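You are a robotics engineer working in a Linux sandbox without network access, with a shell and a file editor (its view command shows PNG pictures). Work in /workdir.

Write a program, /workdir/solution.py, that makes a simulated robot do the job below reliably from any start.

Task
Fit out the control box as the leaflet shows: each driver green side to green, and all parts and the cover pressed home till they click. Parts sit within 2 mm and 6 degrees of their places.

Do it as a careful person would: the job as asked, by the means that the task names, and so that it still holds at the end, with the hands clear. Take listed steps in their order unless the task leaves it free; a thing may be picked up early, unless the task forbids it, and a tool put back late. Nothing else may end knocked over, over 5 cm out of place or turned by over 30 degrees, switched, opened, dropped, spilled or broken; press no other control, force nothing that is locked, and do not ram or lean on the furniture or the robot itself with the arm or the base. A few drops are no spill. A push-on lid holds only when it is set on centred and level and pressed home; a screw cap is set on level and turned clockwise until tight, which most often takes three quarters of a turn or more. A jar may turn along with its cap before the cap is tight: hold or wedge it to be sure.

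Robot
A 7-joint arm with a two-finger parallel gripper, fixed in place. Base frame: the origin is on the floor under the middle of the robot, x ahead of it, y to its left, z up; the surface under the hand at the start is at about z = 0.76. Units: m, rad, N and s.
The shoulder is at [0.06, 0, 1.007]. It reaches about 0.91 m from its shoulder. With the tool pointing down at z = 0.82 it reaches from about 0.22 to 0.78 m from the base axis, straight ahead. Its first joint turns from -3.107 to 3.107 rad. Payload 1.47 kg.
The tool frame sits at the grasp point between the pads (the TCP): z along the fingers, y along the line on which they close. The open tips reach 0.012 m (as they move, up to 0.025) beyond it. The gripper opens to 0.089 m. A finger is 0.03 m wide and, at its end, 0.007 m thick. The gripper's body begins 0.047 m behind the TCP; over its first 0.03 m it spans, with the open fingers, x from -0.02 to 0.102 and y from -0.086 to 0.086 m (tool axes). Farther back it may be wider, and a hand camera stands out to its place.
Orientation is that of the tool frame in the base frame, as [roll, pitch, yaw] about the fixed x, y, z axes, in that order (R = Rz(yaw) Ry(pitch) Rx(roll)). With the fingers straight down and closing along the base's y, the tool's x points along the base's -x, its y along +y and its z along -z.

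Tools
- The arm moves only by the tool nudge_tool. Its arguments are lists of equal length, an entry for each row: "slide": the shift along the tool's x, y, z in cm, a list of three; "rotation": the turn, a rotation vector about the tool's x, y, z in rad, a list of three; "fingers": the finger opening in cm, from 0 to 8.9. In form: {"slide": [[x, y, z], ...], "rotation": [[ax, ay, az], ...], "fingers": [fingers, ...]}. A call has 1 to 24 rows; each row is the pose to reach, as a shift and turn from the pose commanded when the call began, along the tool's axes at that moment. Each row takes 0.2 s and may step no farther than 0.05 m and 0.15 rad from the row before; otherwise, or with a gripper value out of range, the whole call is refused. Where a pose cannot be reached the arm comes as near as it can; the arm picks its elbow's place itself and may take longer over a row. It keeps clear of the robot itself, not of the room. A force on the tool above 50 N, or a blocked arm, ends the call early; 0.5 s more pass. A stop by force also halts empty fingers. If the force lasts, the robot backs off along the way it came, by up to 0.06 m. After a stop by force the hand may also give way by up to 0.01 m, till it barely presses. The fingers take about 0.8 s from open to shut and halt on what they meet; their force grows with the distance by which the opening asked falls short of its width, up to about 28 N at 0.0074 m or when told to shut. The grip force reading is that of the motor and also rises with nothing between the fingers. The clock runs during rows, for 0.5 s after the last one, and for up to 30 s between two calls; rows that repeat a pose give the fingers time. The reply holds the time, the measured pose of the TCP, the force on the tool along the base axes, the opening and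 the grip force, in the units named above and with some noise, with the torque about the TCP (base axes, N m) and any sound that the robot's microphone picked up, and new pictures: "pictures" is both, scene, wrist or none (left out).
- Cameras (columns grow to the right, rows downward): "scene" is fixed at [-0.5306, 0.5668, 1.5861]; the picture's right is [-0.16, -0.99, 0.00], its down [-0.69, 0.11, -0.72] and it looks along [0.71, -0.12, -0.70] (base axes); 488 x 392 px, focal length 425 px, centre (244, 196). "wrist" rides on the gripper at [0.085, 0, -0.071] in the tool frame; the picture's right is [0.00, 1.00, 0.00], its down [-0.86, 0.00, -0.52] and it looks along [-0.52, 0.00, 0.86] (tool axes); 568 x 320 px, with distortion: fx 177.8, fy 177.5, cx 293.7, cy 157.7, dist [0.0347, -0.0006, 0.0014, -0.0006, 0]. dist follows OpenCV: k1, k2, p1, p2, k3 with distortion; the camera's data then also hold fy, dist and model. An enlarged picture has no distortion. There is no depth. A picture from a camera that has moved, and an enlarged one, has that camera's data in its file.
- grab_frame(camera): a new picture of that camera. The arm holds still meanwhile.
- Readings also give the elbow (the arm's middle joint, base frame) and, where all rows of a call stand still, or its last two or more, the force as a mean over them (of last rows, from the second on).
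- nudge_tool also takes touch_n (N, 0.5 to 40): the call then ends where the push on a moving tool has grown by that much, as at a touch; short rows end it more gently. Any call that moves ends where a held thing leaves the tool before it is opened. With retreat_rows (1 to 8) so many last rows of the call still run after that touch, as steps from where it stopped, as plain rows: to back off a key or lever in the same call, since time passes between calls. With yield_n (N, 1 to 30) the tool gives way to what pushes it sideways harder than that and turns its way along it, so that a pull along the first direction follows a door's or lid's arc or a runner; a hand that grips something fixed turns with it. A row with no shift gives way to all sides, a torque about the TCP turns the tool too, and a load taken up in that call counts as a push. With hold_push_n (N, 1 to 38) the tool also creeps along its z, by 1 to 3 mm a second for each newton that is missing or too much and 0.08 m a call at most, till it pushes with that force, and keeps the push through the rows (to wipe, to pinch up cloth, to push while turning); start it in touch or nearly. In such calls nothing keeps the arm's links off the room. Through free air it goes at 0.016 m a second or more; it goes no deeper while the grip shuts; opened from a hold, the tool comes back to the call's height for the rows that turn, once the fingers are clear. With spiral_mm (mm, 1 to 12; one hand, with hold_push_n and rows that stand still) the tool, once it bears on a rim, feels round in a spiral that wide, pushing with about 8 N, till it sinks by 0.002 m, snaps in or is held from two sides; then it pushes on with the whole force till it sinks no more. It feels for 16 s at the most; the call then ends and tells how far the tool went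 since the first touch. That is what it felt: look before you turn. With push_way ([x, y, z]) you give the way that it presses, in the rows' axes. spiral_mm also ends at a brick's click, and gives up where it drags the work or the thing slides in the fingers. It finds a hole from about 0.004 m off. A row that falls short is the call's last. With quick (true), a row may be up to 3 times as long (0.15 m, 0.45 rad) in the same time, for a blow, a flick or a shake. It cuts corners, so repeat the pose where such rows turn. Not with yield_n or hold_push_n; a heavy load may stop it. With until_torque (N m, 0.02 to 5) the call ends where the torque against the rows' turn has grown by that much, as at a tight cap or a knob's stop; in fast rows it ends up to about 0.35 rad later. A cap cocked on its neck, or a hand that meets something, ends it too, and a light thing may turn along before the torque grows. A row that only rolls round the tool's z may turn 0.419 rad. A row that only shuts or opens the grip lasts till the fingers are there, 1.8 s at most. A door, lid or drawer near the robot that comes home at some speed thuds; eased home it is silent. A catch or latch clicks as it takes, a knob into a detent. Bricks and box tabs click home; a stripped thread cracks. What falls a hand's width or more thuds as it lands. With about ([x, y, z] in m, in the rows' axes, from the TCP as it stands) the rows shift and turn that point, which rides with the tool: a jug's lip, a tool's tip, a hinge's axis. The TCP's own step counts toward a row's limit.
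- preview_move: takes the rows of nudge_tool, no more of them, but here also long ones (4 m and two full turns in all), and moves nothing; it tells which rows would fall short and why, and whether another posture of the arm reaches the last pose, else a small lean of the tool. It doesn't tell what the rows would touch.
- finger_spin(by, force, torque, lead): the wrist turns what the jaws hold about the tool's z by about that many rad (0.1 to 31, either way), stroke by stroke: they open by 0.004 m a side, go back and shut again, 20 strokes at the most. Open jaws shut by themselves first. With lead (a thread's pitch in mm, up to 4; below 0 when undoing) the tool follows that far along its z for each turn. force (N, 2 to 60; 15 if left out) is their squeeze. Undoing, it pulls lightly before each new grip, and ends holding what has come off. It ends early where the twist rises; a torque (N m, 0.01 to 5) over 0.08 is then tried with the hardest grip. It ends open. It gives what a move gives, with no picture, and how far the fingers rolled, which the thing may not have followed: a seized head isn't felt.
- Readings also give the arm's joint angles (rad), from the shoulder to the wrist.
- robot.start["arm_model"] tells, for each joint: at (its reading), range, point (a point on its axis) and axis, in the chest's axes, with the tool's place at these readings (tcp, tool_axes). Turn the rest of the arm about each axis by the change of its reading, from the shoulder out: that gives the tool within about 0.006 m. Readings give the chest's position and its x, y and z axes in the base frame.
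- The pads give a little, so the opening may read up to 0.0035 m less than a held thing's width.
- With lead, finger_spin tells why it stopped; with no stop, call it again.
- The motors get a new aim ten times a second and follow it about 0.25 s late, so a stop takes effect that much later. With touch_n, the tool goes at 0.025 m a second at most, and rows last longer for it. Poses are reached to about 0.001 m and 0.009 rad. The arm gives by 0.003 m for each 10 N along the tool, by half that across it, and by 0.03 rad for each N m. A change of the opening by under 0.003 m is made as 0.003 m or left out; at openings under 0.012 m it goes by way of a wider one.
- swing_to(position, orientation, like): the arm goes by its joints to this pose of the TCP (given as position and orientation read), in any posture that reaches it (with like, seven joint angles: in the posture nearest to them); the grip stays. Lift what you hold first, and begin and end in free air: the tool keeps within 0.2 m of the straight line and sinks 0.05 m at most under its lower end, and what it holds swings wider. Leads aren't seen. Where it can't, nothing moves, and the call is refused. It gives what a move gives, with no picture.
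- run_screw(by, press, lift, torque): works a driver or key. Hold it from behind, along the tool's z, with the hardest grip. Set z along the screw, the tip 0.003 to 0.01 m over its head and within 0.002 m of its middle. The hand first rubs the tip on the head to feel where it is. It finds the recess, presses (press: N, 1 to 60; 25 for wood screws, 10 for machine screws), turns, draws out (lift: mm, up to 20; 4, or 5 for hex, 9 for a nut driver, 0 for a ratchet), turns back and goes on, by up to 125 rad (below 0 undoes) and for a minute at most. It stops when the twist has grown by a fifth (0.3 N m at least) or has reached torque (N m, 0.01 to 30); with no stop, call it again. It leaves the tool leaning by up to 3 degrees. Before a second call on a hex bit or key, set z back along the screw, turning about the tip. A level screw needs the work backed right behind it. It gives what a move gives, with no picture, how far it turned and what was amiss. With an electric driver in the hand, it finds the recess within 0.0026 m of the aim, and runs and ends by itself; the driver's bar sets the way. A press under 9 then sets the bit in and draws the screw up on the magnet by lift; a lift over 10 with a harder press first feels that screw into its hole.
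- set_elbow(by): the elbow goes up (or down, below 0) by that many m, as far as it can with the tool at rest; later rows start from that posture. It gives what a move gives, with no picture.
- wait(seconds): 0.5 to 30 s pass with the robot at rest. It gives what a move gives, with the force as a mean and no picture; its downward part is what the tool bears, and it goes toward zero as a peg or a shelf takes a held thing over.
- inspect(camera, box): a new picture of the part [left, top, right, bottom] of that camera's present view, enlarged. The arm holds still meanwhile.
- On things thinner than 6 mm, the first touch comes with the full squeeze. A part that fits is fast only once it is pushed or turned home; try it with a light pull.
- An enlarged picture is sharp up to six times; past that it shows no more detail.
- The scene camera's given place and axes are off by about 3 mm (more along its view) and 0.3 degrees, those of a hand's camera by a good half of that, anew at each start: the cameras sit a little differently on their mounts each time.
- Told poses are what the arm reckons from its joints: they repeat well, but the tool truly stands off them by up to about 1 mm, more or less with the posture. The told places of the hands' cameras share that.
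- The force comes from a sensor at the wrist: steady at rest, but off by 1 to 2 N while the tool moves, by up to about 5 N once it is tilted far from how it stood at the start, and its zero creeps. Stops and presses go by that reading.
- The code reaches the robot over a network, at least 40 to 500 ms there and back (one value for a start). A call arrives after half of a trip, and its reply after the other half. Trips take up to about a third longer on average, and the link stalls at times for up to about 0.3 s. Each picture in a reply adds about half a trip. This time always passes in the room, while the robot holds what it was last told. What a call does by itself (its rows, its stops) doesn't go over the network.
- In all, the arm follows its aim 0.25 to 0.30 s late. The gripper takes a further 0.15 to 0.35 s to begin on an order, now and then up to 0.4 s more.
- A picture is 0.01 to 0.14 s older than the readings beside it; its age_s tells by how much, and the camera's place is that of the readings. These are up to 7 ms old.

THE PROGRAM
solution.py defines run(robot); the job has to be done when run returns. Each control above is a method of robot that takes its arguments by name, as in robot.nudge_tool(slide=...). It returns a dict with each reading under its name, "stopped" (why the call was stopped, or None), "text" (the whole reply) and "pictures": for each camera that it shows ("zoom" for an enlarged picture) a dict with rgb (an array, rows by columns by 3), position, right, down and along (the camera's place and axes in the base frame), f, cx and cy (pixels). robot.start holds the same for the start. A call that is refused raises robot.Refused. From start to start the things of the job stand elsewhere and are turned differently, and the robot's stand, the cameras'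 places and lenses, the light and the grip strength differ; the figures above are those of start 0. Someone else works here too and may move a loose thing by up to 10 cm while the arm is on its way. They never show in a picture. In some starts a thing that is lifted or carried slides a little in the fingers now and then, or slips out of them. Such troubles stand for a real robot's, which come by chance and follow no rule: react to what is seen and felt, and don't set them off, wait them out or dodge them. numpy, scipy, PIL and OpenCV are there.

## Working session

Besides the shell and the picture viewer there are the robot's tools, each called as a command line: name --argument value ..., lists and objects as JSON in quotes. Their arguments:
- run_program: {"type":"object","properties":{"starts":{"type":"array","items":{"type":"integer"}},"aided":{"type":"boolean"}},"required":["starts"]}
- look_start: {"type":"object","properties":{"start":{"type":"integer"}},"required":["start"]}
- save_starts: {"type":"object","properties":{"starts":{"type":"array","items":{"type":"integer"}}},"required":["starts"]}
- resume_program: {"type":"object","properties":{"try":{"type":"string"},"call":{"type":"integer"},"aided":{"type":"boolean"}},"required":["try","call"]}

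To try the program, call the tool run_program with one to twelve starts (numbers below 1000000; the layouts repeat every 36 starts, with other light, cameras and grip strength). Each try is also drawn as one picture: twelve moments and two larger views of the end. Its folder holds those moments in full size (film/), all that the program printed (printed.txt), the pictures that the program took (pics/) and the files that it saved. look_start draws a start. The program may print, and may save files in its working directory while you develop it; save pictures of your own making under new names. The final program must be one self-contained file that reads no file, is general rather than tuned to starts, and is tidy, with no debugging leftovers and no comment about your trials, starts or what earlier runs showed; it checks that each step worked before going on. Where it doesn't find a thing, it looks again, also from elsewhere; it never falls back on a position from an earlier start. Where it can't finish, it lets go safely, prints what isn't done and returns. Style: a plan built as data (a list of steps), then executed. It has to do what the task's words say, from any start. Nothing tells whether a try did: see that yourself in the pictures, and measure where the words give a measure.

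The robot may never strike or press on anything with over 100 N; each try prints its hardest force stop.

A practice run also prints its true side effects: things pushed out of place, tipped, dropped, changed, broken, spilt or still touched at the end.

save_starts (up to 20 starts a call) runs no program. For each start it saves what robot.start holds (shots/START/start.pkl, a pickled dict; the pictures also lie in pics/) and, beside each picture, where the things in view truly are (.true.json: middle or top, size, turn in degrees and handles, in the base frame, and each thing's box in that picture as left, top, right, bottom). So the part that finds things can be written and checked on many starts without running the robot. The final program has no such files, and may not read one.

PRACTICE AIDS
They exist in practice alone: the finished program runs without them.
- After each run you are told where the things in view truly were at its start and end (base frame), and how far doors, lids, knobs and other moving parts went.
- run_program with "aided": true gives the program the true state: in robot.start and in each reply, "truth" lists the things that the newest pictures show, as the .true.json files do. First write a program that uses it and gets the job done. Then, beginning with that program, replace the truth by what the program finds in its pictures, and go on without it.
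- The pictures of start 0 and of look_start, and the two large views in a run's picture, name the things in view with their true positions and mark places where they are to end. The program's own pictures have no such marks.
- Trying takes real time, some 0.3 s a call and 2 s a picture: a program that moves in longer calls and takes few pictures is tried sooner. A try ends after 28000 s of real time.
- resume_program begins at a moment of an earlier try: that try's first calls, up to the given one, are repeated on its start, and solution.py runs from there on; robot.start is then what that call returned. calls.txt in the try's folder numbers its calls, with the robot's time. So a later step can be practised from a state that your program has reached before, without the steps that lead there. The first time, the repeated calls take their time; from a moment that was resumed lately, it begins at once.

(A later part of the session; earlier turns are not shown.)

```bash
cd /workdir; wc -l src/*; cat src/g_job.py
```

```text
   180 src/a_geom.py
    77 src/b_shapes.py
   468 src/c_vision.py
   270 src/d_arm.py
   408 src/e_room.py
   495 src/f_hand.py
   259 src/g_job.py
    39 src/z_main.py
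  2196 total


# ---------------------------------------------------------------- the job

class Job:
    """The steps that the plan is made of."""

    def __init__(self, robot):
        self.arm = Arm(robot)
        self.room = Room(self.arm)
        self.hand = Hand(self.arm, self.room)
        self.drawn = self.closed = False
        self.mishaps = 0

    def look_round(self):
        self.arm.grip(32)
        self.room.overview()
        self.room.survey()
        self.room.measure_box()
        self.room.measure_tray()
        self.hand.choose_stage()
        self.room.stale, self.mishaps = False, 0

    def recover(self):
        """Free the hand after a mishap, and look round again if things may have moved."""
        self.hand.recover()
        self.mishaps += 1
        if self.hand.stage is not None and (self.room.stale or self.mishaps > 3):
            self.look_round()

    def draw_box_near(self):
        """If a socket is too far to be reached from straight above, slide the box a little by its nearest one."""
        arm, room, hand = self.arm, self.room, self.hand
        box = room.poses[BOX]
        farthest = max((carry(box, part.seat[:3, 3]) for part in PARTS), key=lambda seat: gap(seat, arm.shoulder))
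        short = gap(farthest, arm.shoulder) - 690
        if short < 8 or self.drawn:
            return
        grasps = []
        for part, sign in product(PARTS[:4], (1, -1)):
            seat = box @ part.seat
            cheeks = carry(seat, [lattice([-8, 0, 8], [side * 12.55], [-5, -1]) for side in (-1, 1)])
            grasp = Grasp(seat @ tool_at(-6 * Z, grip_axes(sign * Y)), 32, 25.1, cheeks)
            grasps.append((grasp, abs(part.seat[0, 3]) / 30))
        hand.take_from_above(hand.choose(grasps)[0], BOX, box)
        pull, self.drawn = shift(min(short, 40) * unit((arm.shoulder - farthest) * [1, 1, 0])), True
        try:
            arm.follow(glide(arm.aim, pull @ arm.aim, pace=3), touch_n=15)
        finally:
            hand.let_go()
        hand.start_afresh()
        room.locate(BOX)
        room.survey()

    # ------------------------------------------------------------ the parts

    def box_view(self, point, size=115):
        """A picture of the box around a point of it, past the fingers and the part that they hold."""
        arm, room, hand = self.arm, self.room, self.hand
        others = [(fingers_shape(hand.grasp.width), arm.pose)] + room.parts()
        if room.carried is not COVER:
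            others.append((room.carried, arm.pose @ hand.held))
        return arm.look(carry(room.poses[BOX], point), size, others)

    def see_box(self, views, least=0.22):
        """Measure the box with the hand turned as it will work, so that the camera's errors cancel."""
        boxes = [self.room.poses[BOX] @ shift(3 * way) for way in AROUND]
        boxes = [fit(BOX, box, views, (3, 2, 1.2, 0.8, 0.6), (20, 20, 1, 0.002, 0.002, 0.5)) for box in boxes]
        box = max(boxes, key=lambda pose: support(BOX, pose, views, 1))
        if support(BOX, box, views, 1) < least:
            return False
        self.room.poses[BOX] = box
        return True

    def tool_over(self, seat, offset):
        """The tool's pose that has the held thing at an offset from its seat in the box."""
        return self.room.poses[BOX] @ seat @ shift(offset) @ inverse(self.hand.held)

    def line_up(self, part):
        """Bring the held part over its socket; gives its seat, turned as suits the hand."""
        arm, room, hand = self.arm, self.room, self.hand
        seats = [part.seat] if part.keyed else [part.seat @ flip for flip in FLIPS]
        tools = [self.tool_over(seat, 0 * Z) for seat in seats]
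        seat = seats[room.best(tools, [hand.seat_cost(tool) for tool in tools])]
        middle = 0.7 * seat[:3, 3]
        for _ in range(2):
            above = self.tool_over(seat, (PIN + 36) * Z)
            back = [shift(-way * above[:3, 0]) @ above for way in (30, 15, 0)]
            room.travel(back[room.best(back, [0, 1, 2])])
            hand.see_held()
            view = self.box_view(middle)
            if self.see_box([view]):
                break
            room.locate(BOX)
        arm.move(self.tool_over(seat, (PIN + 30) * Z), pace=15)
        arm.move(self.tool_over(seat, (PIN + 12) * Z), pace=10)
        if not self.see_box([view, self.box_view(middle)]):
            raise Trouble("the box is not where it was seen")
        return seat

    def touch_off(self, part, seat):
        """Touch the socket's rim with the pins: that tells how far they are from the camera."""
        arm, hand = self.arm, self.hand
        hand.see_held()
        arm.move(self.tool_over(seat, [0, 2.7, PIN + 5]), pace=10)
        if not arm.feel(self.tool_over(seat, [0, 2.7, PIN - 4]), 2.5):
            raise Trouble("the pins missed the socket")
        eye, pose = hand.see_held(), arm.pose @ hand.held
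        sight = unit(carry(pose, -PIN * Z) - eye)
        height = part.shape.lowest(inverse(self.room.poses[BOX] @ seat) @ pose) - 0.3
        hand.held = inverse(arm.pose) @ shift(-sight * height / sight[2]) @ pose
        arm.rise(3)

    def plug_in(self, part):
        """Put the held part's pins in their slots, push and let go; tells whether it clicked."""
        arm, hand = self.arm, self.hand
        seat = self.line_up(part)
        for aside in (0, 0, 1.1, -1.1, 2.2, -2.2):
            self.touch_off(part, seat)
            arm.move(self.tool_over(seat, [aside, 0, PIN + 2]))
            arm.feel(self.tool_over(seat, [aside, 0, PIN - 4]), 4)
            clicked, sunk = arm.press(40, PIN + 2, firm=0, balk=20)
            if clicked or sunk > 1.3:
                hand.let_go()
                return clicked
            arm.rise(8)
        raise Trouble("the pins won't go in")

    def press_home(self, part, force):
        """Press on a part that stands in its socket with the shut fingertips; tells whether it is home."""
        arm, room = self.arm, self.room
        seat = room.poses[BOX] @ part.seat
        top = carry(seat, [0, 3 * part.keyed, part.shape.hi[:, 2].max()])
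        tools = [tool_at(top, tool_axes(heading(seat[:3, 0])) @ flip) for flip in FLIPS]
        tool = tools[room.best(tools, [-(t[:3, 0] @ arm.pose[:3, 0]) for t in tools])]
        room.travel(shift(16 * Z) @ tool)
        arm.grip(0)
        home = False
        if arm.feel(shift(-3 * Z) @ tool) and arm.tip[2] < top[2] + PIN + 4:
            home = arm.press(force, PIN)[0] or abs(arm.tip[2] - top[2] + 0.6) < 1.4
        arm.rise(30)
        arm.grip(30)
        return home

    def sits(self, part):
        """Whether a picture shows the part on its socket."""
        arm = self.arm
        seat = self.room.poses[BOX] @ part.seat
        view = arm.look(carry(seat, part.shape.middle), 55, [(fingers_shape(arm.width), arm.pose)] + self.room.parts())
        return colour_shares(part.shape, seat, view, part.colour)[0] > 0.5

    def fit_part(self, part):
        room, hand = self.room, self.hand
        pose = hand.find(part)
        off = inverse(room.poses[BOX] @ part.seat) @ pose
        seen, clicked = gap(off[:3, 3], 0) < 2 and off[2, 3] < 4 and min(off[2, 2], abs(off[0, 0])) > 0.99, False
        if not seen:
            hand.take_upright(part, pose)
            clicked = self.plug_in(part)
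        hand.last_seen = carry(room.poses[BOX] @ part.seat, part.shape.middle)
        # A part clicks before it is quite down, so each one is pressed from above. Two of three signs must agree.
        if sum((clicked or seen, self.press_home(part, FIRM if clicked else LIMIT), self.sits(part))) < 2:
            room.stale = True
            raise Trouble(f"the {part.name} is not home")
        room.fitted.append(part)
        hand.start_afresh()
        self.mishaps = 0

    # ------------------------------------------------------------ the cover

    def fan_grasp(self, pose):
        """The best way to take the cover by its fan, with the fingertips on its top."""
        room, grasps, costs = self.room, [], []
        for quarter, lean in product(range(4), np.arange(-4, 5) * 0.12):
            side = turn(quarter * np.pi / 2 * Z)
            grip = side @ tool_at(44.6 * Z, grip_axes(Y, lean), TIP + 15 * np.sign(lean) * X)
            cheeks = carry(pose @ side, [lattice([-12, 0, 12], [y], [47, 50, 54]) for y in (-20, 20)])
            ends = [room.poses[BOX] @ COVER_SEAT @ shift(50 * Z) @ flip @ grip for flip in FLIPS]
            grasps.append(Grasp(pose @ grip, 54, 40, cheeks))
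            costs.append(min(map(self.arm.strain, ends)) + 15 * abs(lean) + 10 * abs((pose @ grip)[2, 1])
                         + 2 * sum(np.allclose(pose @ grip, tool, atol=0.1, rtol=0.01) for tool in self.hand.failed))
        return grasps[room.best([grasp.tool for grasp in grasps], costs)]

    def tumbled_grasps(self, pose):
        """Ways to take a tumbled cover, aslant by half a right angle, by a wall or by its fan, with their costs."""
        for quarter, sign, flip in product(range(4), (1, -1), FLIPS):
            side, slant = pose @ turn(quarter * np.pi / 2 * Z), grip_axes(Y, sign * np.pi / 4)
            wall = np.array([0, (51.2, 68.7)[quarter % 2], 20]), turn(np.pi * Y) @ slant, 3.1
            for (corner, axes, width), cost in (wall, 8 * (quarter % 2 == 0) + 30), ((46 * Z, slant, 40), 0):
                tool = side @ tool_at(corner, axes, TIP + 15 * sign * X)
                cheeks = carry(tool, [[TIP + 12 * sign * X - 3 * Z + way * width / 2 * Y] for way in (1, -1)])
                if tool[2, 2] < -0.55:
                    yield Grasp(tool @ flip, width + 18, width, cheeks), cost

    def turn_cover(self, pose):
        """Give a tumbled cover a quarter turn toward upright, or at least set it down where that can be done."""
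        arm, room, hand = self.arm, self.room, self.hand
        grasps, costs = zip(*self.tumbled_grasps(pose))
        hand.take_from_above(grasps[room.best([grasp.tool for grasp in grasps], costs)], COVER, pose)
        arm.rise(50)
        middle, across = carry(pose, COVER.middle), arm.pose[:3, 1]
        turned = turn_about(middle, np.pi / 2 * across * np.sign(np.cross(across, Z) @ arm.pose[:3, 2])) @ pose
        rest, goals = COVER.settled(max(pose, turned, key=lambda p: p[2, 2])), []
        for step, swing in product(square(7, 35).reshape(-1, 3), np.arange(-3, 4) * 0.5):
            goal = shift(step) @ turn_about(middle, swing * Z) @ rest
            following = [arm.strain(grasp.tool) + cost for grasp, cost in self.tumbled_grasps(goal)]
            goals.append((goal, abs(swing) + gap(step, 0) / 25 + max(110 - room.depth(middle + step), 0) / 5
                          + min(following) * (rest[2, 2] < 0.7)))
        hand.set_down(goals)

    def hold_over_box(self):
        """Bring the held cover over the box; gives its seat, turned as suits the hand."""
        seats = [COVER_SEAT @ flip for flip in FLIPS]
        tools = [self.tool_over(seat, 50 * Z) for seat in seats]
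        best = self.room.best(tools, [0, 0])
        self.room.travel(tools[best])
        self.hand.see_held()
        return seats[best]

    def box_stayed(self):
        """Whether the box, seen dimly through the held cover, still stands where it was measured."""
        box = self.room.poses[BOX]
        seen = self.see_box([self.box_view(BOX.middle, 170)], 0.09) and gap(self.room.poses[BOX][:3, 3], box[:3, 3]) < 4
        self.room.poses[BOX] = box
        return seen

    def close_box(self):
        arm, room, hand = self.arm, self.room, self.hand
        if self.closed:
            return
        for _ in range(6):
            pose = room.locate(COVER)
            if pose[2, 2] > 0.7:
                break
            self.turn_cover(pose)
        else:
            raise Trouble("the cover won't stay upright")
        hand.take_from_above(self.fan_grasp(pose), COVER, pose, 3)
        arm.rise(20 if pose[2, 3] < BENCH + 3 else 55)
        seat = self.hold_over_box()
        if not self.box_stayed():
            room.locate(BOX)
            seat = self.hold_over_box()
        for aside in AROUND:
            arm.move(self.tool_over(seat, 1.5 * aside + 10 * Z), pace=8)
            hand.see_held()
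            arm.move(self.tool_over(seat, 1.5 * aside + 8 * Z))
            clicks = arm.clicks
            if not arm.feel(self.tool_over(seat, 1.5 * aside - 6 * Z)):
                raise Trouble("the cover missed the box")
            arm.press(LIMIT, 8)
            self.closed = arm.clicks > clicks
            if self.closed:
                hand.let_go()
                return
        raise Trouble("the cover won't click")

    def withdraw(self):
        self.arm.rise_to(150)
```

```bash
cd /workdir; cat runs/066_start33/printed.txt | head -80; cat runs/066_start35/printed.txt; ls runs/066_start35 runs/066_start33
```

```text
look the bench over
bring the box within reach
fit the X driver
fit the Y driver
fit the Z driver
  the fingers don't hold it as they should
fit the extruder driver
  stopped in row 12: the held thing left the tool
  out of reach
fit the 10 A fuse
  out of reach
  the 10 A fuse is nowhere to be seen
  the 10 A fuse is nowhere to be seen
  the 10 A fuse is nowhere to be seen
  the 10 A fuse is nowhere to be seen
  the 10 A fuse is nowhere to be seen
  the 10 A fuse is nowhere to be seen
  the 10 A fuse is nowhere to be seen
  the 10 A fuse is nowhere to be seen
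  the 10 A fuse is nowhere to be seen
  the 10 A fuse is nowhere to be seen
  the 10 A fuse is nowhere to be seen
  the 10 A fuse is nowhere to be seen
  the 10 A fuse is nowhere to be seen
  the 10 A fuse is nowhere to be seen
  the 10 A fuse is nowhere to be seen
  the 10 A fuse is nowhere to be seen
  the 10 A fuse is nowhere to be seen
  the 10 A fuse is nowhere to be seen
  the 10 A fuse is nowhere to be seen
Not done: fit the 10 A fuse; fit the 20 A fuse; fit the bed relay; put on the cover
look the bench over
bring the box within reach
  the fingers have no room
  the fingers have no room
  the fingers have no room
Not done: bring the box within reach; fit the X driver; fit the Y driver; fit the Z driver; fit the extruder driver; fit the 10 A fuse; fit the 20 A fuse; fit the bed relay; put on the cover
runs/066_start33:
calls.txt
film
film.png
pics
printed.txt
solution.py

runs/066_start35:
calls.txt
film
film.png
pics
printed.txt
solution.py
```

```bash
cd /workdir; cat src/f_hand.py
```

```text
# ---------------------------------------------------------------- handling

SIDE_TILT = 1.38
Grasp = namedtuple("Grasp", "tool opening width cheeks")
Shove = namedtuple("Shove", "tool opening push")


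def grip_axes(across, lean=0.0):
    """Tool axes that close along a direction and point down, but for a lean about that direction."""
    down = unit(across * across[2] - Z)
    axes = np.eye(4)
    axes[:3, :3] = np.array([np.cross(across, down), across, down]).T
    return axes @ turn(-lean * Y)


def tilted_pose(corner, yaw, tilt=SIDE_TILT):
    """The hand tilted, or on its side, with the lower corner of the fingertips at a point."""
    return tool_at(corner, tool_axes(yaw, tilt), TIP - 15 * X)


def backed_off(tool, shape):
    """The tool's pose just clear of a thing: straight above it, but for the cover back along the fingers."""
    return tool @ shift(-50 * Z) if shape is COVER else shift(34 * Z) @ tool


def coverage(tool, cheeks):
    """The share of the worse covered of two faces that lies between the fingers."""
    x, _, z = carry(inverse(tool), cheeks).transpose(2, 0, 1)
    return (np.clip(15 - np.abs(x), 0, 1) * np.clip(TIP[2] - z, 0, 1)).mean(1).min()


class Hand:
    """Finding loose parts, gripping them, turning them upright and setting them down."""

    def __init__(self, arm, room):
        self.arm, self.room = arm, room
        self.stage = None
        self.grasp = None
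        self.held = None
        self.tare = 0.0
        self.stuck = 0
        self.start_afresh()

    def start_afresh(self):
        """Forget the part that was handled last."""
        self.last_seen = None
        self.expected = []
        self.guesses = []
        self.fresh = []
        self.failed = []
        self.shoved = []
        self.room.doubted = []

    # ------------------------------------------------------------ finding

    def examine(self, part, near):
        """How surely the part lies near a point, and its pose."""
        room = self.room
        views, near = room.close_look(part.colour, near)
        if not views:
            return 0, None
        expected = [pose for pose in self.expected if gap(pose[:3, 3], near) < 60]
        for shape in (BOX, TRAY):
            if shape.distance(carry(inverse(room.poses[shape]), [near]))[0] < 15:
                room.refit(shape, views)
        seat = room.poses[BOX] @ part.seat
        if gap(near, seat[:3, 3]) < 20:
            expected = [shift(rise * Z) @ seat for rise in (0, 2.7, PIN)]
            for view in views:
                view.others = room.parts() + [(BOX, room.poses[BOX])]
        guesses = [pose for pose in self.guesses if gap(carry(pose, part.shape.middle), near) < 12]
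        score, pose = find_pose(part.shape, views, near, room.things(), expected, guesses[-6:])
        self.guesses.append(pose)
        self.fresh = [room.remember(view, [(part.shape, pose)]) for view in views]
        if any(np.linalg.norm(pose[:3, 3] - seat[:3, 3]) < 8 for _, seat in room.parts()):
            return 0, None
        share, fill = np.max([colour_shares(part.shape, pose, view, part.colour) for view in views], 0)
        return score * (0.4 + 0.6 * share) * min(share * fill / part.solid, 1), pose

    def places(self, colour):
        """Places to look for a part: where it was, around there, and then all over the bench."""
        room = self.room
        for place in room.sightings(colour)[:1] if self.last_seen is None else [self.last_seen]:
            yield place
            with suppress(NoRoom):
                yield from room.sightings(colour, place)[:2]
        self.last_seen = None
        for stations, depths, count in (((-60, 230), (170,), 2), ((320, 60, -220, -460), (170, 410), 6)):
            room.survey(stations, depths)
            for _ in range(count):
                yield from room.sightings(colour)[:1]

    def find(self, part):
        """The pose of a loose part."""
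        for place in self.places(part.colour):
            self.room.emptied.append(place)
            for sure in (0.28, 0.22, 0.2):
                try:
                    score, pose = self.examine(part, place)
                except NoRoom:
                    score = 0
                if score > sure:
                    self.last_seen, self.expected, self.guesses = carry(pose, part.shape.middle), [], []
                    return pose
                self.room.doubted.append(place)
                if score < 0.15:
                    break
        self.room.stale = True
        raise Trouble(f"the {part.name} is nowhere to be seen")

    def expect(self, shape, pose):
        """Note where a thing should be found next."""
        self.last_seen, self.expected = carry(pose, shape.middle), [pose]

    # ------------------------------------------------------------ gripping

    def finger_risk(self, tools, openings):
        """For each pose, how likely the fingers are to come down on something, the more so if the like has failed."""
        fingers = np.array([carry(tool, finger_points(opening)) for tool, opening in zip(tools, openings)])
        ground, wary = self.room.relief(fingers.mean((0, 1))), 1 + 2 * len(self.failed)
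        hits = [(fingers[..., 2] < ground(fingers, margin)).sum(1) for margin in (1, 2, 3)]
        alike = sum(np.exp(-(np.linalg.norm((tools - tool)[:, :3] @ [*point, 1], axis=1) / spread) ** 2)
                    for tool, (point, spread) in product(self.failed, ((TIP, 6), (CAMERA, 50))))
        between = np.array([carry(tool, lattice(np.linspace(-15, 15, 5), np.linspace(-0.4, 0.4, 5) * opening, [TIP[2]]))
                            for tool, opening in zip(tools, openings)])
        return (2 * hits[0] + wary * (0.5 * np.minimum(hits[1], 3) + 0.15 * np.minimum(hits[2], 3)) + 2.5 * alike
                + 0.6 * self.room.doubt(np.concatenate([fingers, between], 1), self.fresh or self.room.views, 1.5))

    def choose(self, options):
        """The best of some grasps or shoves with their costs, and its cost with all risks."""
        options = [option for option in options if self.arm.strain(option[0].tool) < 100]
        if not options:
            return None, np.inf
        grasps, costs = zip(*options)
        tools = np.array([grasp.tool for grasp in grasps])
        costs = costs + self.finger_risk(tools, [grasp.opening for grasp in grasps])
        best = self.room.best(tools, costs)
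        return grasps[best], costs[best] + self.room.body_risk([tools[best]])[0]

    def close_on(self, grasp, shape, pose, overshoot=0.0, anyhow=False):
        """Come straight down from just above a grasp and shut the fingers, if need be on whatever sides they meet."""
        arm = self.arm
        arm.grip(grasp.opening)
        self.tare = arm.force[2]
        if arm.feel(shift(-overshoot * Z) @ grasp.tool):
            arm.rise(0.3)
        short = arm.pose[2, 3] - grasp.tool[2, 3]
        if short > 2.5 and coverage(arm.pose, grasp.cheeks) < 0.3:
            self.room.stale |= short > 20
            raise Trouble("the fingers came down on something")
        arm.grip(0)
        self.grasp = grasp._replace(width=max(arm.width + 0.5, 4.5)) if anyhow else grasp
        self.check_hold()
        self.held = inverse(arm.pose) @ pose
        self.held[1, 3] -= carry(inverse(arm.pose), grasp.cheeks)[..., 1].mean()
        spans = [np.linspace(lo, hi, 2 + int((hi - lo) / 35)) for lo, hi in zip(shape.lo.min(0), shape.hi.max(0))]
        self.room.carried, self.room.load = shape, carry(self.held, lattice(*spans))

    def check_hold(self):
        if abs(self.arm.width - self.grasp.width + 0.5) > 2:
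            raise Trouble("the fingers don't hold it as they should")

    def take_from_above(self, grasp, shape, pose, overshoot=0.0, anyhow=False):
        if grasp is None:
            raise Trouble("the fingers have no room")
        self.failed.append(grasp.tool)
        self.room.travel(backed_off(grasp.tool, shape))
        self.close_on(grasp, shape, pose, overshoot, anyhow)

    def lift_alone(self):
        """Lift a part a little, and make sure by the weight that nothing else comes with it."""
        arm, start = self.arm, self.arm.aim
        arm.rise(14)
        for _ in range(2):
            arm.grip(0)
            self.check_hold()
            if self.tare - arm.force[2] < 0.6:
                self.failed.pop()
                return
        arm.feel(start)
        self.let_go()
        raise Trouble("the fingers caught hold of something else")

    def top_grasps(self, part, pose):
        """Ways to take a lying part from above, squarely or not, with their costs."""
        shape, ground = part.shape, self.room.relief(pose[:3, 3])
        corners = carry(pose, shape.corners)
        spare = np.clip(0.075 * np.ptp(corners[:, 2]), 0.6, 2)
        for axis, swing, margin in product(range(3), np.arange(-2, 3) * 0.35, (5, 2.5)):
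            across, cheeks = carry(turn(swing * Z), pose[:3, axis]), carry(pose, shape.cheeks(axis))
            if abs(across[2]) > 0.65:
                continue
            if abs(across[2]) < 0.04:
                across = unit(across * [1, 1, 0])
            extent, middle = corners @ across, cheeks.mean((0, 1))
            middle += across * ((extent.min() + extent.max()) / 2 - middle @ across)
            opening, down = np.ptp(extent) + 2 * margin, grip_axes(across)[:3, 2]
            swept = swept_points(opening)
            for lean, slide in product(np.arange(-5, 6) * 0.15, np.arange(-4, 5) * 4):
                axes = grip_axes(across, lean)
                tool = tool_at(middle + slide * unit(axes[:3, 0] * [1, 1, 0]), axes)
                points = carry(tool, swept)
                tool = shift(down * ((points[:, 2] - ground(points)).min() - spare) / -down[2]) @ tool
                covered = coverage(tool, cheeks)
                cost = ((1, 0, 3)[axis] + 5 * abs(swing) + 3 * abs(lean) + 2.5 - margin / 2 + abs(slide) / 12
                        + np.interp(covered, (0.15, 0.35, 1), (9, 4, 0)))
                if covered > 0.15:
                    for flip in FLIPS:
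                        yield Grasp(tool @ flip, opening, np.ptp(extent), cheeks), cost

    def pushes(self, body, ground):
        """The best few shifts, with their costs, that take some points to a new place with room and reach."""
        room, middle = self.room, body.mean(0)
        pushes = np.array([length * level(a) for length in (15, 30, 55, 85) for a in np.arange(24) * np.pi / 12])
        ways = np.concatenate([body + share * pushes[:, None] for share in (0.25, 0.5, 0.75, 1)], 1)
        ends = middle + pushes
        around = ends[:, None] + [radius * level(a) for radius in (8, 16, 24) for a in np.arange(12) * np.pi / 6]
        views = self.fresh + room.views[-1:]
        cramped = [room.body_risk([tool_at(end, tool_axes(yaw)) for end in ends]) for yaw in np.arange(4) * np.pi / 2]
        costs = (40 * (ways[..., 2] + 1.5 < ground(ways)).mean(1) + 40 * room.doubt(ways, views, 1.5) / ways.shape[1]
                 + 12 * (1 + len(self.shoved)) * (np.abs(ground(around) - ground(ends)[:, None]) > 1).mean(1)
                 + 0.2 * room.doubt(around, views, 1.5) + 0.5 * np.mean(cramped, 0)
                 + np.interp(room.depth(ends), (0, 45, 85), (53, 8, 0)) + np.linalg.norm(pushes, axis=1) / 30
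                 + [max(gap(end, self.arm.shoulder) - 710, 0) / 10 for end in ends]
                 + [sum(3 * np.exp(-(gap(end, been) / 20) ** 2) for been in self.shoved) for end in ends])
        return [(pushes[k], costs[k]) for k in costs.argsort()[:40]]

    def shoves(self, part, pose):
        """Ways to push a part along with the fingertips, with their costs."""
        corners, ground = carry(pose, part.shape.corners), self.room.relief(pose[:3, 3])
        body = carry(pose, part.shape.edge_points[::len(part.shape.edge_points) // 40])
        stances = [*product([np.pi], (0, 0.3, 0.5, 0.75)), (0, 0), (0, -0.3), *product((1.57, -1.57), (-0.3, 0, 0.4))]
        for (push, cost), (spin, tilt), opening in product(self.pushes(body, ground), stances, (0, 9)):
            course = turn(heading(push) * Z)
            points, thing = carry(tool_axes(spin, tilt), swept_points(opening)), corners @ course[:3, :3]
            low = points[points[:, 2] < points[:, 2].min() + np.ptp(thing[:, 2]) + 1]
            rear = thing[thing[:, 0] < thing[:, 0].mean(), 2].max()
            for aside in (0, 4, -4):
                place = [thing[:, 0].min() - 2.5 - low[:, 0].max(), thing[:, 1].mean() + aside - low[:, 1].mean(), 0]
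                way = np.concatenate([carry(course, points + place) + share * push for share in np.linspace(0, 1, 6)])
                place[2] = (ground(way) - way[:, 2]).max() + 0.8
                overlap = rear - place[2] - points[:, 2].min()
                if overlap > 1.5:
                    yield (Shove(course @ shift(place) @ tool_axes(spin, tilt), opening, push + 2.5 * unit(push)),
                           cost + 8 / overlap + 2 * abs(tilt) + abs(aside) / 3 + (opening == 0) * gap(push, 0) / 40)

    def choose_shove(self, part, pose):
        """The best way to push a part that is hard to grip into the open, or nearer, and its cost with all risks."""
        room = self.room
        options = [option for option in self.shoves(part, pose) if self.arm.strain(option[0].tool) < 100]
        if not options:
            return None, np.inf
        shoves, costs = zip(*options)
        wakes = np.array([carry(tool, finger_points(opening)[::2]) + np.linspace(0.2, 1, 5)[:, None, None] * push
                          for tool, opening, push in shoves]).reshape(len(shoves), -1, 3)
        costs += 0.4 * room.doubt(wakes, self.fresh + room.views[-1:], 1.5)
        for share in (0.5, 1):
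            costs += 0.5 * room.body_risk([shift(share * push) @ tool for tool, _, push in shoves])
        return self.choose(zip(shoves, costs))

    def shove(self, part, pose, tool, opening, push):
        arm, room = self.arm, self.room
        self.shoved.append(carry(pose, part.shape.middle))
        self.failed.append(tool)
        room.travel(shift(32 * Z) @ tool)
        arm.grip(opening)
        if arm.feel(tool):
            arm.rise(0.5)
        if carry(arm.pose, finger_points(opening))[:, 2].min() > carry(pose, part.shape.corners)[:, 2].max() - 1.5:
            raise Trouble("the hand came down on something")
        self.failed.pop()
        start = arm.aim
        arm.follow(glide(start, shift(push) @ start, pace=4), touch_n=4)
        self.expect(part.shape, shift((arm.pose - start)[:3, 3] - 2.5 * unit(push)) @ pose)
        arm.move(shift(-3 * unit(push)) @ arm.aim)
        arm.rise(30)
        arm.grip(32)

    def seat_cost(self, tool):
        """The cost of working at a socket so: the camera should have the box in view, the fingers room."""
        room = self.room
        box, fingers = room.poses[BOX], carry(tool, finger_points(20))
        outward = np.clip(carry(inverse(box), tool[:3, 3])[0] / 15, -3, 3) * (tool[:3, 0] @ box[:3, 0])
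        cramped = sum(shape.distance(carry(inverse(pose), fingers)).min() < 3 for shape, pose in room.parts())
        return outward + 20 * cramped

    def upright_grasps(self, part, pose):
        """Ways to take a standing part by its ends so that it can be put on its socket."""
        seat = self.room.poses[BOX] @ part.seat
        cheeks, width = carry(pose, part.shape.cheeks(1)), np.ptp(part.shape.corners[:, 1])
        for sign, lean in product((1, -1), (0, -0.08, 0.08)):
            grip = tool_at(0 * Z, grip_axes(sign * Y, lean))
            cost = self.arm.strain(seat @ grip) + self.room.body_risk([seat @ grip])[0] + self.seat_cost(seat @ grip)
            yield Grasp(pose @ grip, width + 10, width, cheeks), cost + 20 * abs(lean)

    # ------------------------------------------------------------ turning upright

    def overhang(self, spot, way):
        """How far the block on the hand's back hangs past the bench's edge in a grip from the side."""
        inward, along, _ = way @ self.room.edge[:3, :3]
        return 116 * inward - 17 * abs(along) - self.room.depth(spot)

    def choose_stage(self):
        """A clear spot at the front edge, with x along the way that the hand points to grip from the side."""
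        arm, room = self.arm, self.room
        stages, poses, costs = [], [], []
        for along, depth, slant in product(range(-700, 700, 20), (50, 62, 74, 86), np.arange(-6, 7) * 0.15):
            stage = room.edge @ shift([depth, along, 0]) @ turn(slant * Z)
            spot, yaw = stage[:3, 3], heading(stage[:3, 0])
            across, reach = abs(wrap(yaw - heading(spot - arm.shoulder))), gap(spot, arm.shoulder)
            if across > 1 and 430 < reach < 703 and self.overhang(spot, stage[:3, 0]) > 8:
                stages.append(stage)
                poses.append(tilted_pose(spot, yaw))
                costs.append(2 * abs(across - 1.15) + 2 * abs(slant) + reach / 300 + 100 / depth)
        rings = [radius * level(a) + height * Z for a in np.arange(20) * np.pi / 10
                 for radius, height in ((20, 4), (40, 4), (65, 30), (90, 62), (120, 75), (120, 150))]
        around = np.array([carry(stage, rings) for stage in stages])
        self.stage = stages[room.best(poses, costs + room.risk(around, room.views, 8))]

    def side_axes(self, pose):
        """The level axis of a part to grip it across, and the way to come at it, its top first."""
        axis = 1 if abs(pose[2, 1]) < abs(pose[2, 0]) + 0.3 else 0
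        way = unit(np.cross(pose[:3, axis], Z))
        return axis, way * (-1 if way @ (pose[:3, 2] - 0.3 * self.stage[:3, 0]) > 0 else 1)

    def on_stage(self, pose):
        """Whether a part lies so that it can be gripped from the side."""
        axis, way = self.side_axes(pose)
        return (gap(pose[:3, 3], self.stage[:3, 3]) < 22 and self.overhang(pose[:3, 3], way) > 5
                and way @ self.stage[:3, 0] > 0.96 and abs(pose[2, axis]) < 0.12)

    def take_from_side(self, part, pose):
        """Grip a part on the stage with the hand on its side, and bring the hand upright."""
        shape = part.shape
        axis, way = self.side_axes(pose)
        cheeks, width = carry(pose, shape.cheeks(axis)), np.ptp(shape.corners[:, axis])
        corner = pose[:3, 3] + 10 * way
        if abs(pose[2, 2]) < 0.7:
            # Where the plane through the part at the height of its bite meets the bench.
            corner = carry(pose, part.bite * Z)
            corner += way * (way @ pose[:3, 2]) * pose[2, 2] * (corner[2] - BENCH)
        corner[2] = BENCH + 0.6
        grasp = Grasp(tilted_pose(corner, heading(way)), width + 12, width, cheeks)
        self.failed.append(grasp.tool)
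        self.room.travel(tool_at(corner + 55 * Z, tool_axes(heading(way))))
        self.room.sink(shift(32 * Z) @ grasp.tool)
        self.close_on(grasp, shape, pose, 2.5)
        self.straighten()
        self.check_hold()
        self.failed.pop()

    def straighten(self):
        """Lift the hand a little and bring the fingers to point down."""
        arm = self.arm
        arm.rise(14)
        arm.move(tool_at(arm.tip + 2 * Z, tool_axes(heading(arm.pose[:3, 1]) + np.pi / 2)))
        arm.lift_elbow()

    def set_down(self, goals):
        """Put the held thing down in the best of some (pose, cost) pairs."""
        arm, shape = self.arm, self.room.carried
        costs, tools = [], []
        for (goal, cost), rock in product(goals, np.arange(-3, 4) * 0.07):
            pose = turn_about(goal[:3, 3], rock * (goal @ inverse(self.held))[:3, 1]) @ goal
            tool = pose @ inverse(self.held)
            fingers = carry(tool, finger_points(arm.width))[:, 2].min()
            tools.append(shift(Z * (BENCH - min(fingers, shape.lowest(pose)))) @ tool)
            costs.append(cost + 0.6 * shape.radius * abs(rock) + 0.8 * max(shape.lowest(pose) - fingers + 1, 0))
        tool = tools[self.room.best(tools, costs)]
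        self.room.travel(shift(16 * Z) @ tool)
        arm.feel(shift(-3 * Z) @ tool)
        self.room.stale |= arm.pose[2, 3] > tool[2, 3] + 9
        self.let_go()

    def let_go(self):
        """Open the fingers, note where the thing now is, and draw clear of it."""
        arm, room = self.arm, self.room
        arm.grip(self.grasp.width + 9)
        pose = arm.pose @ self.held
        self.expect(room.carried, room.carried.settled(pose))
        if room.carried in room.poses:
            room.poses[room.carried] = pose
        clear = backed_off(arm.aim, room.carried)
        room.carried, room.load = None, NOTHING
        arm.move(clear, pace=15)

    def lay_on_stage(self, part, pose):
        """Set the held part down so that its top faces the hand that will come from the side."""
        rest = part.shape.settled(pose)
        rest = shift((self.stage[:3, 3] - rest[:3, 3]) * [1, 1, 0]) @ rest
        swing = heading(self.stage[:3, 0]) - heading(self.side_axes(rest)[1])
        self.set_down([(turn_about(rest[:3, 3], swing * Z) @ rest, 0)])

    def stand_on_stage(self, part):
        """Set the held part down as it now hangs, turned whichever way suits the hand."""
        rest = part.shape.settled(self.arm.pose @ self.held)
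        rest = shift((self.stage[:3, 3] + 10 * self.room.edge[:3, 0] - rest[:3, 3]) * [1, 1, 0]) @ rest
        swings = np.arange(-4, 5) * 0.4
        self.set_down([(turn_about(rest[:3, 3], swing * Z) @ rest, abs(swing)) for swing in swings])

    def bring_to_stage(self, part, pose):
        """Carry a lying part to the stage, or else first shove it into the open and off the bench's edge."""
        grasp, cost = self.choose(self.top_grasps(part, pose))
        cost += np.interp(self.room.depth(pose[:3, 3]), (30, 50, 58), (14, 9, 0))
        if cost > 9 + 3 * len(self.shoved):
            shove, price = self.choose_shove(part, pose)
            if price < 1.6 * cost:
                self.shove(part, pose, *shove)
                return
        thin = np.ptp(carry(pose, part.shape.corners)[:, 2]) < 8
        self.take_from_above(grasp, part.shape, pose, 2.5 * thin, anyhow=True)
        self.lift_alone()
        self.lay_on_stage(part, pose)

    def take_upright(self, part, pose):
        """Handle a loose part until it hangs in the fingers with its pins down."""
        for _ in range(8):
            upright = pose[2, 2] > 0.97
            if upright and part.shape.lowest(pose) < BENCH + 3:
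                pose = part.shape.settled(pose)
            grasp, cost = self.choose(self.upright_grasps(part, pose) if upright else [])
            if cost < 20:
                self.take_from_above(grasp, part.shape, pose)
                self.lift_alone()
                return
            if self.on_stage(pose):
                self.take_from_side(part, pose)
                if not part.keyed and self.held[2, 2] < -0.9 and abs(self.held[1, 1]) > 0.9:
                    return
                self.stand_on_stage(part)
            else:
                self.bring_to_stage(part, pose)
            pose = self.find(part)
        raise Trouble(f"the {part.name} won't stay upright")

    def see_held(self):
        """Measure where the held thing sits in the fingers, in which it may have slid; gives the camera's place."""
        self.check_hold()
        arm, shape = self.arm, self.room.carried
        pose, fingers = arm.pose @ self.held, (fingers_shape(self.grasp.width), arm.pose)
        view = arm.look(carry(pose, shape.middle), 22 + 1.6 * shape.radius, [fingers])

        def rated(start, cost):
            found = fit(shape, start, [view], (2.5, 1.8, 1.2, 0.8, 0.5), (0.8, 1, 1, 0.02, 0.015, 0.02))
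            return support(shape, found, [view]) - cost, found

        results = [rated(shift(-slide * Z) @ pose @ turn(rock * Y), 0.03 * bool(slide) + slide / 250 + 0.6 * abs(rock))
                   for slide, rock in product((0, -1.5, 1.5, 3, 5, 7, 9), (0, -0.12, 0.12))]
        pose = max(results, key=lambda result: result[0])[1]
        if shape is not COVER:
            results = rated(pose, 0), rated(pose @ turn_about(shape.middle, np.pi * X), 0.03)
            pose = max(results, key=lambda result: result[0] + colour_rating(shape, result[1], [view]))[1]
        self.held = inverse(arm.pose) @ pose
        if pose[2, 2] < 0.85:
            raise Trouble("it doesn't hang upright in the fingers")
        return view.eye

    # ------------------------------------------------------------ after a mishap

    def put_aside(self):
        """Lower a held part onto the stage, the cover where it stood; if that keeps failing, lower it just here."""
        arm, room = self.arm, self.room
        goal = tool_at(self.stage[:3, 3] + 10 * room.edge[:3, 0], axes_of(arm.pose))
        if room.carried in room.poses:
            goal = room.poses[room.carried] @ inverse(self.held)
        self.stuck += 1
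        if self.stuck > 3:
            goal = shift(Z * (BENCH - carry(arm.pose, room.load)[:, 2].min())) @ arm.pose
        else:
            arm.rise(15)
            room.travel(shift(35 * Z) @ goal)
        arm.feel(shift(-2 * Z) @ goal)
        self.stuck = 0

    def recover(self):
        """Get the hand upright, empty and clear."""
        arm, room = self.arm, self.room
        if tilt_of(arm.pose) > 0.9:
            self.straighten()
        if room.carried:
            arm.grip(arm.opening)
            arm.grip(arm.opening)
        if room.carried and arm.width > 1.5:
            if room.stale and room.carried not in room.poses:
                room.overview()
                self.choose_stage()
            self.put_aside()
        if room.carried:
            self.let_go()
        else:
            arm.grip(max(arm.width + 9, 30) if arm.opening == 0 else arm.opening)
            room.come_out()
            arm.rise(40)
```

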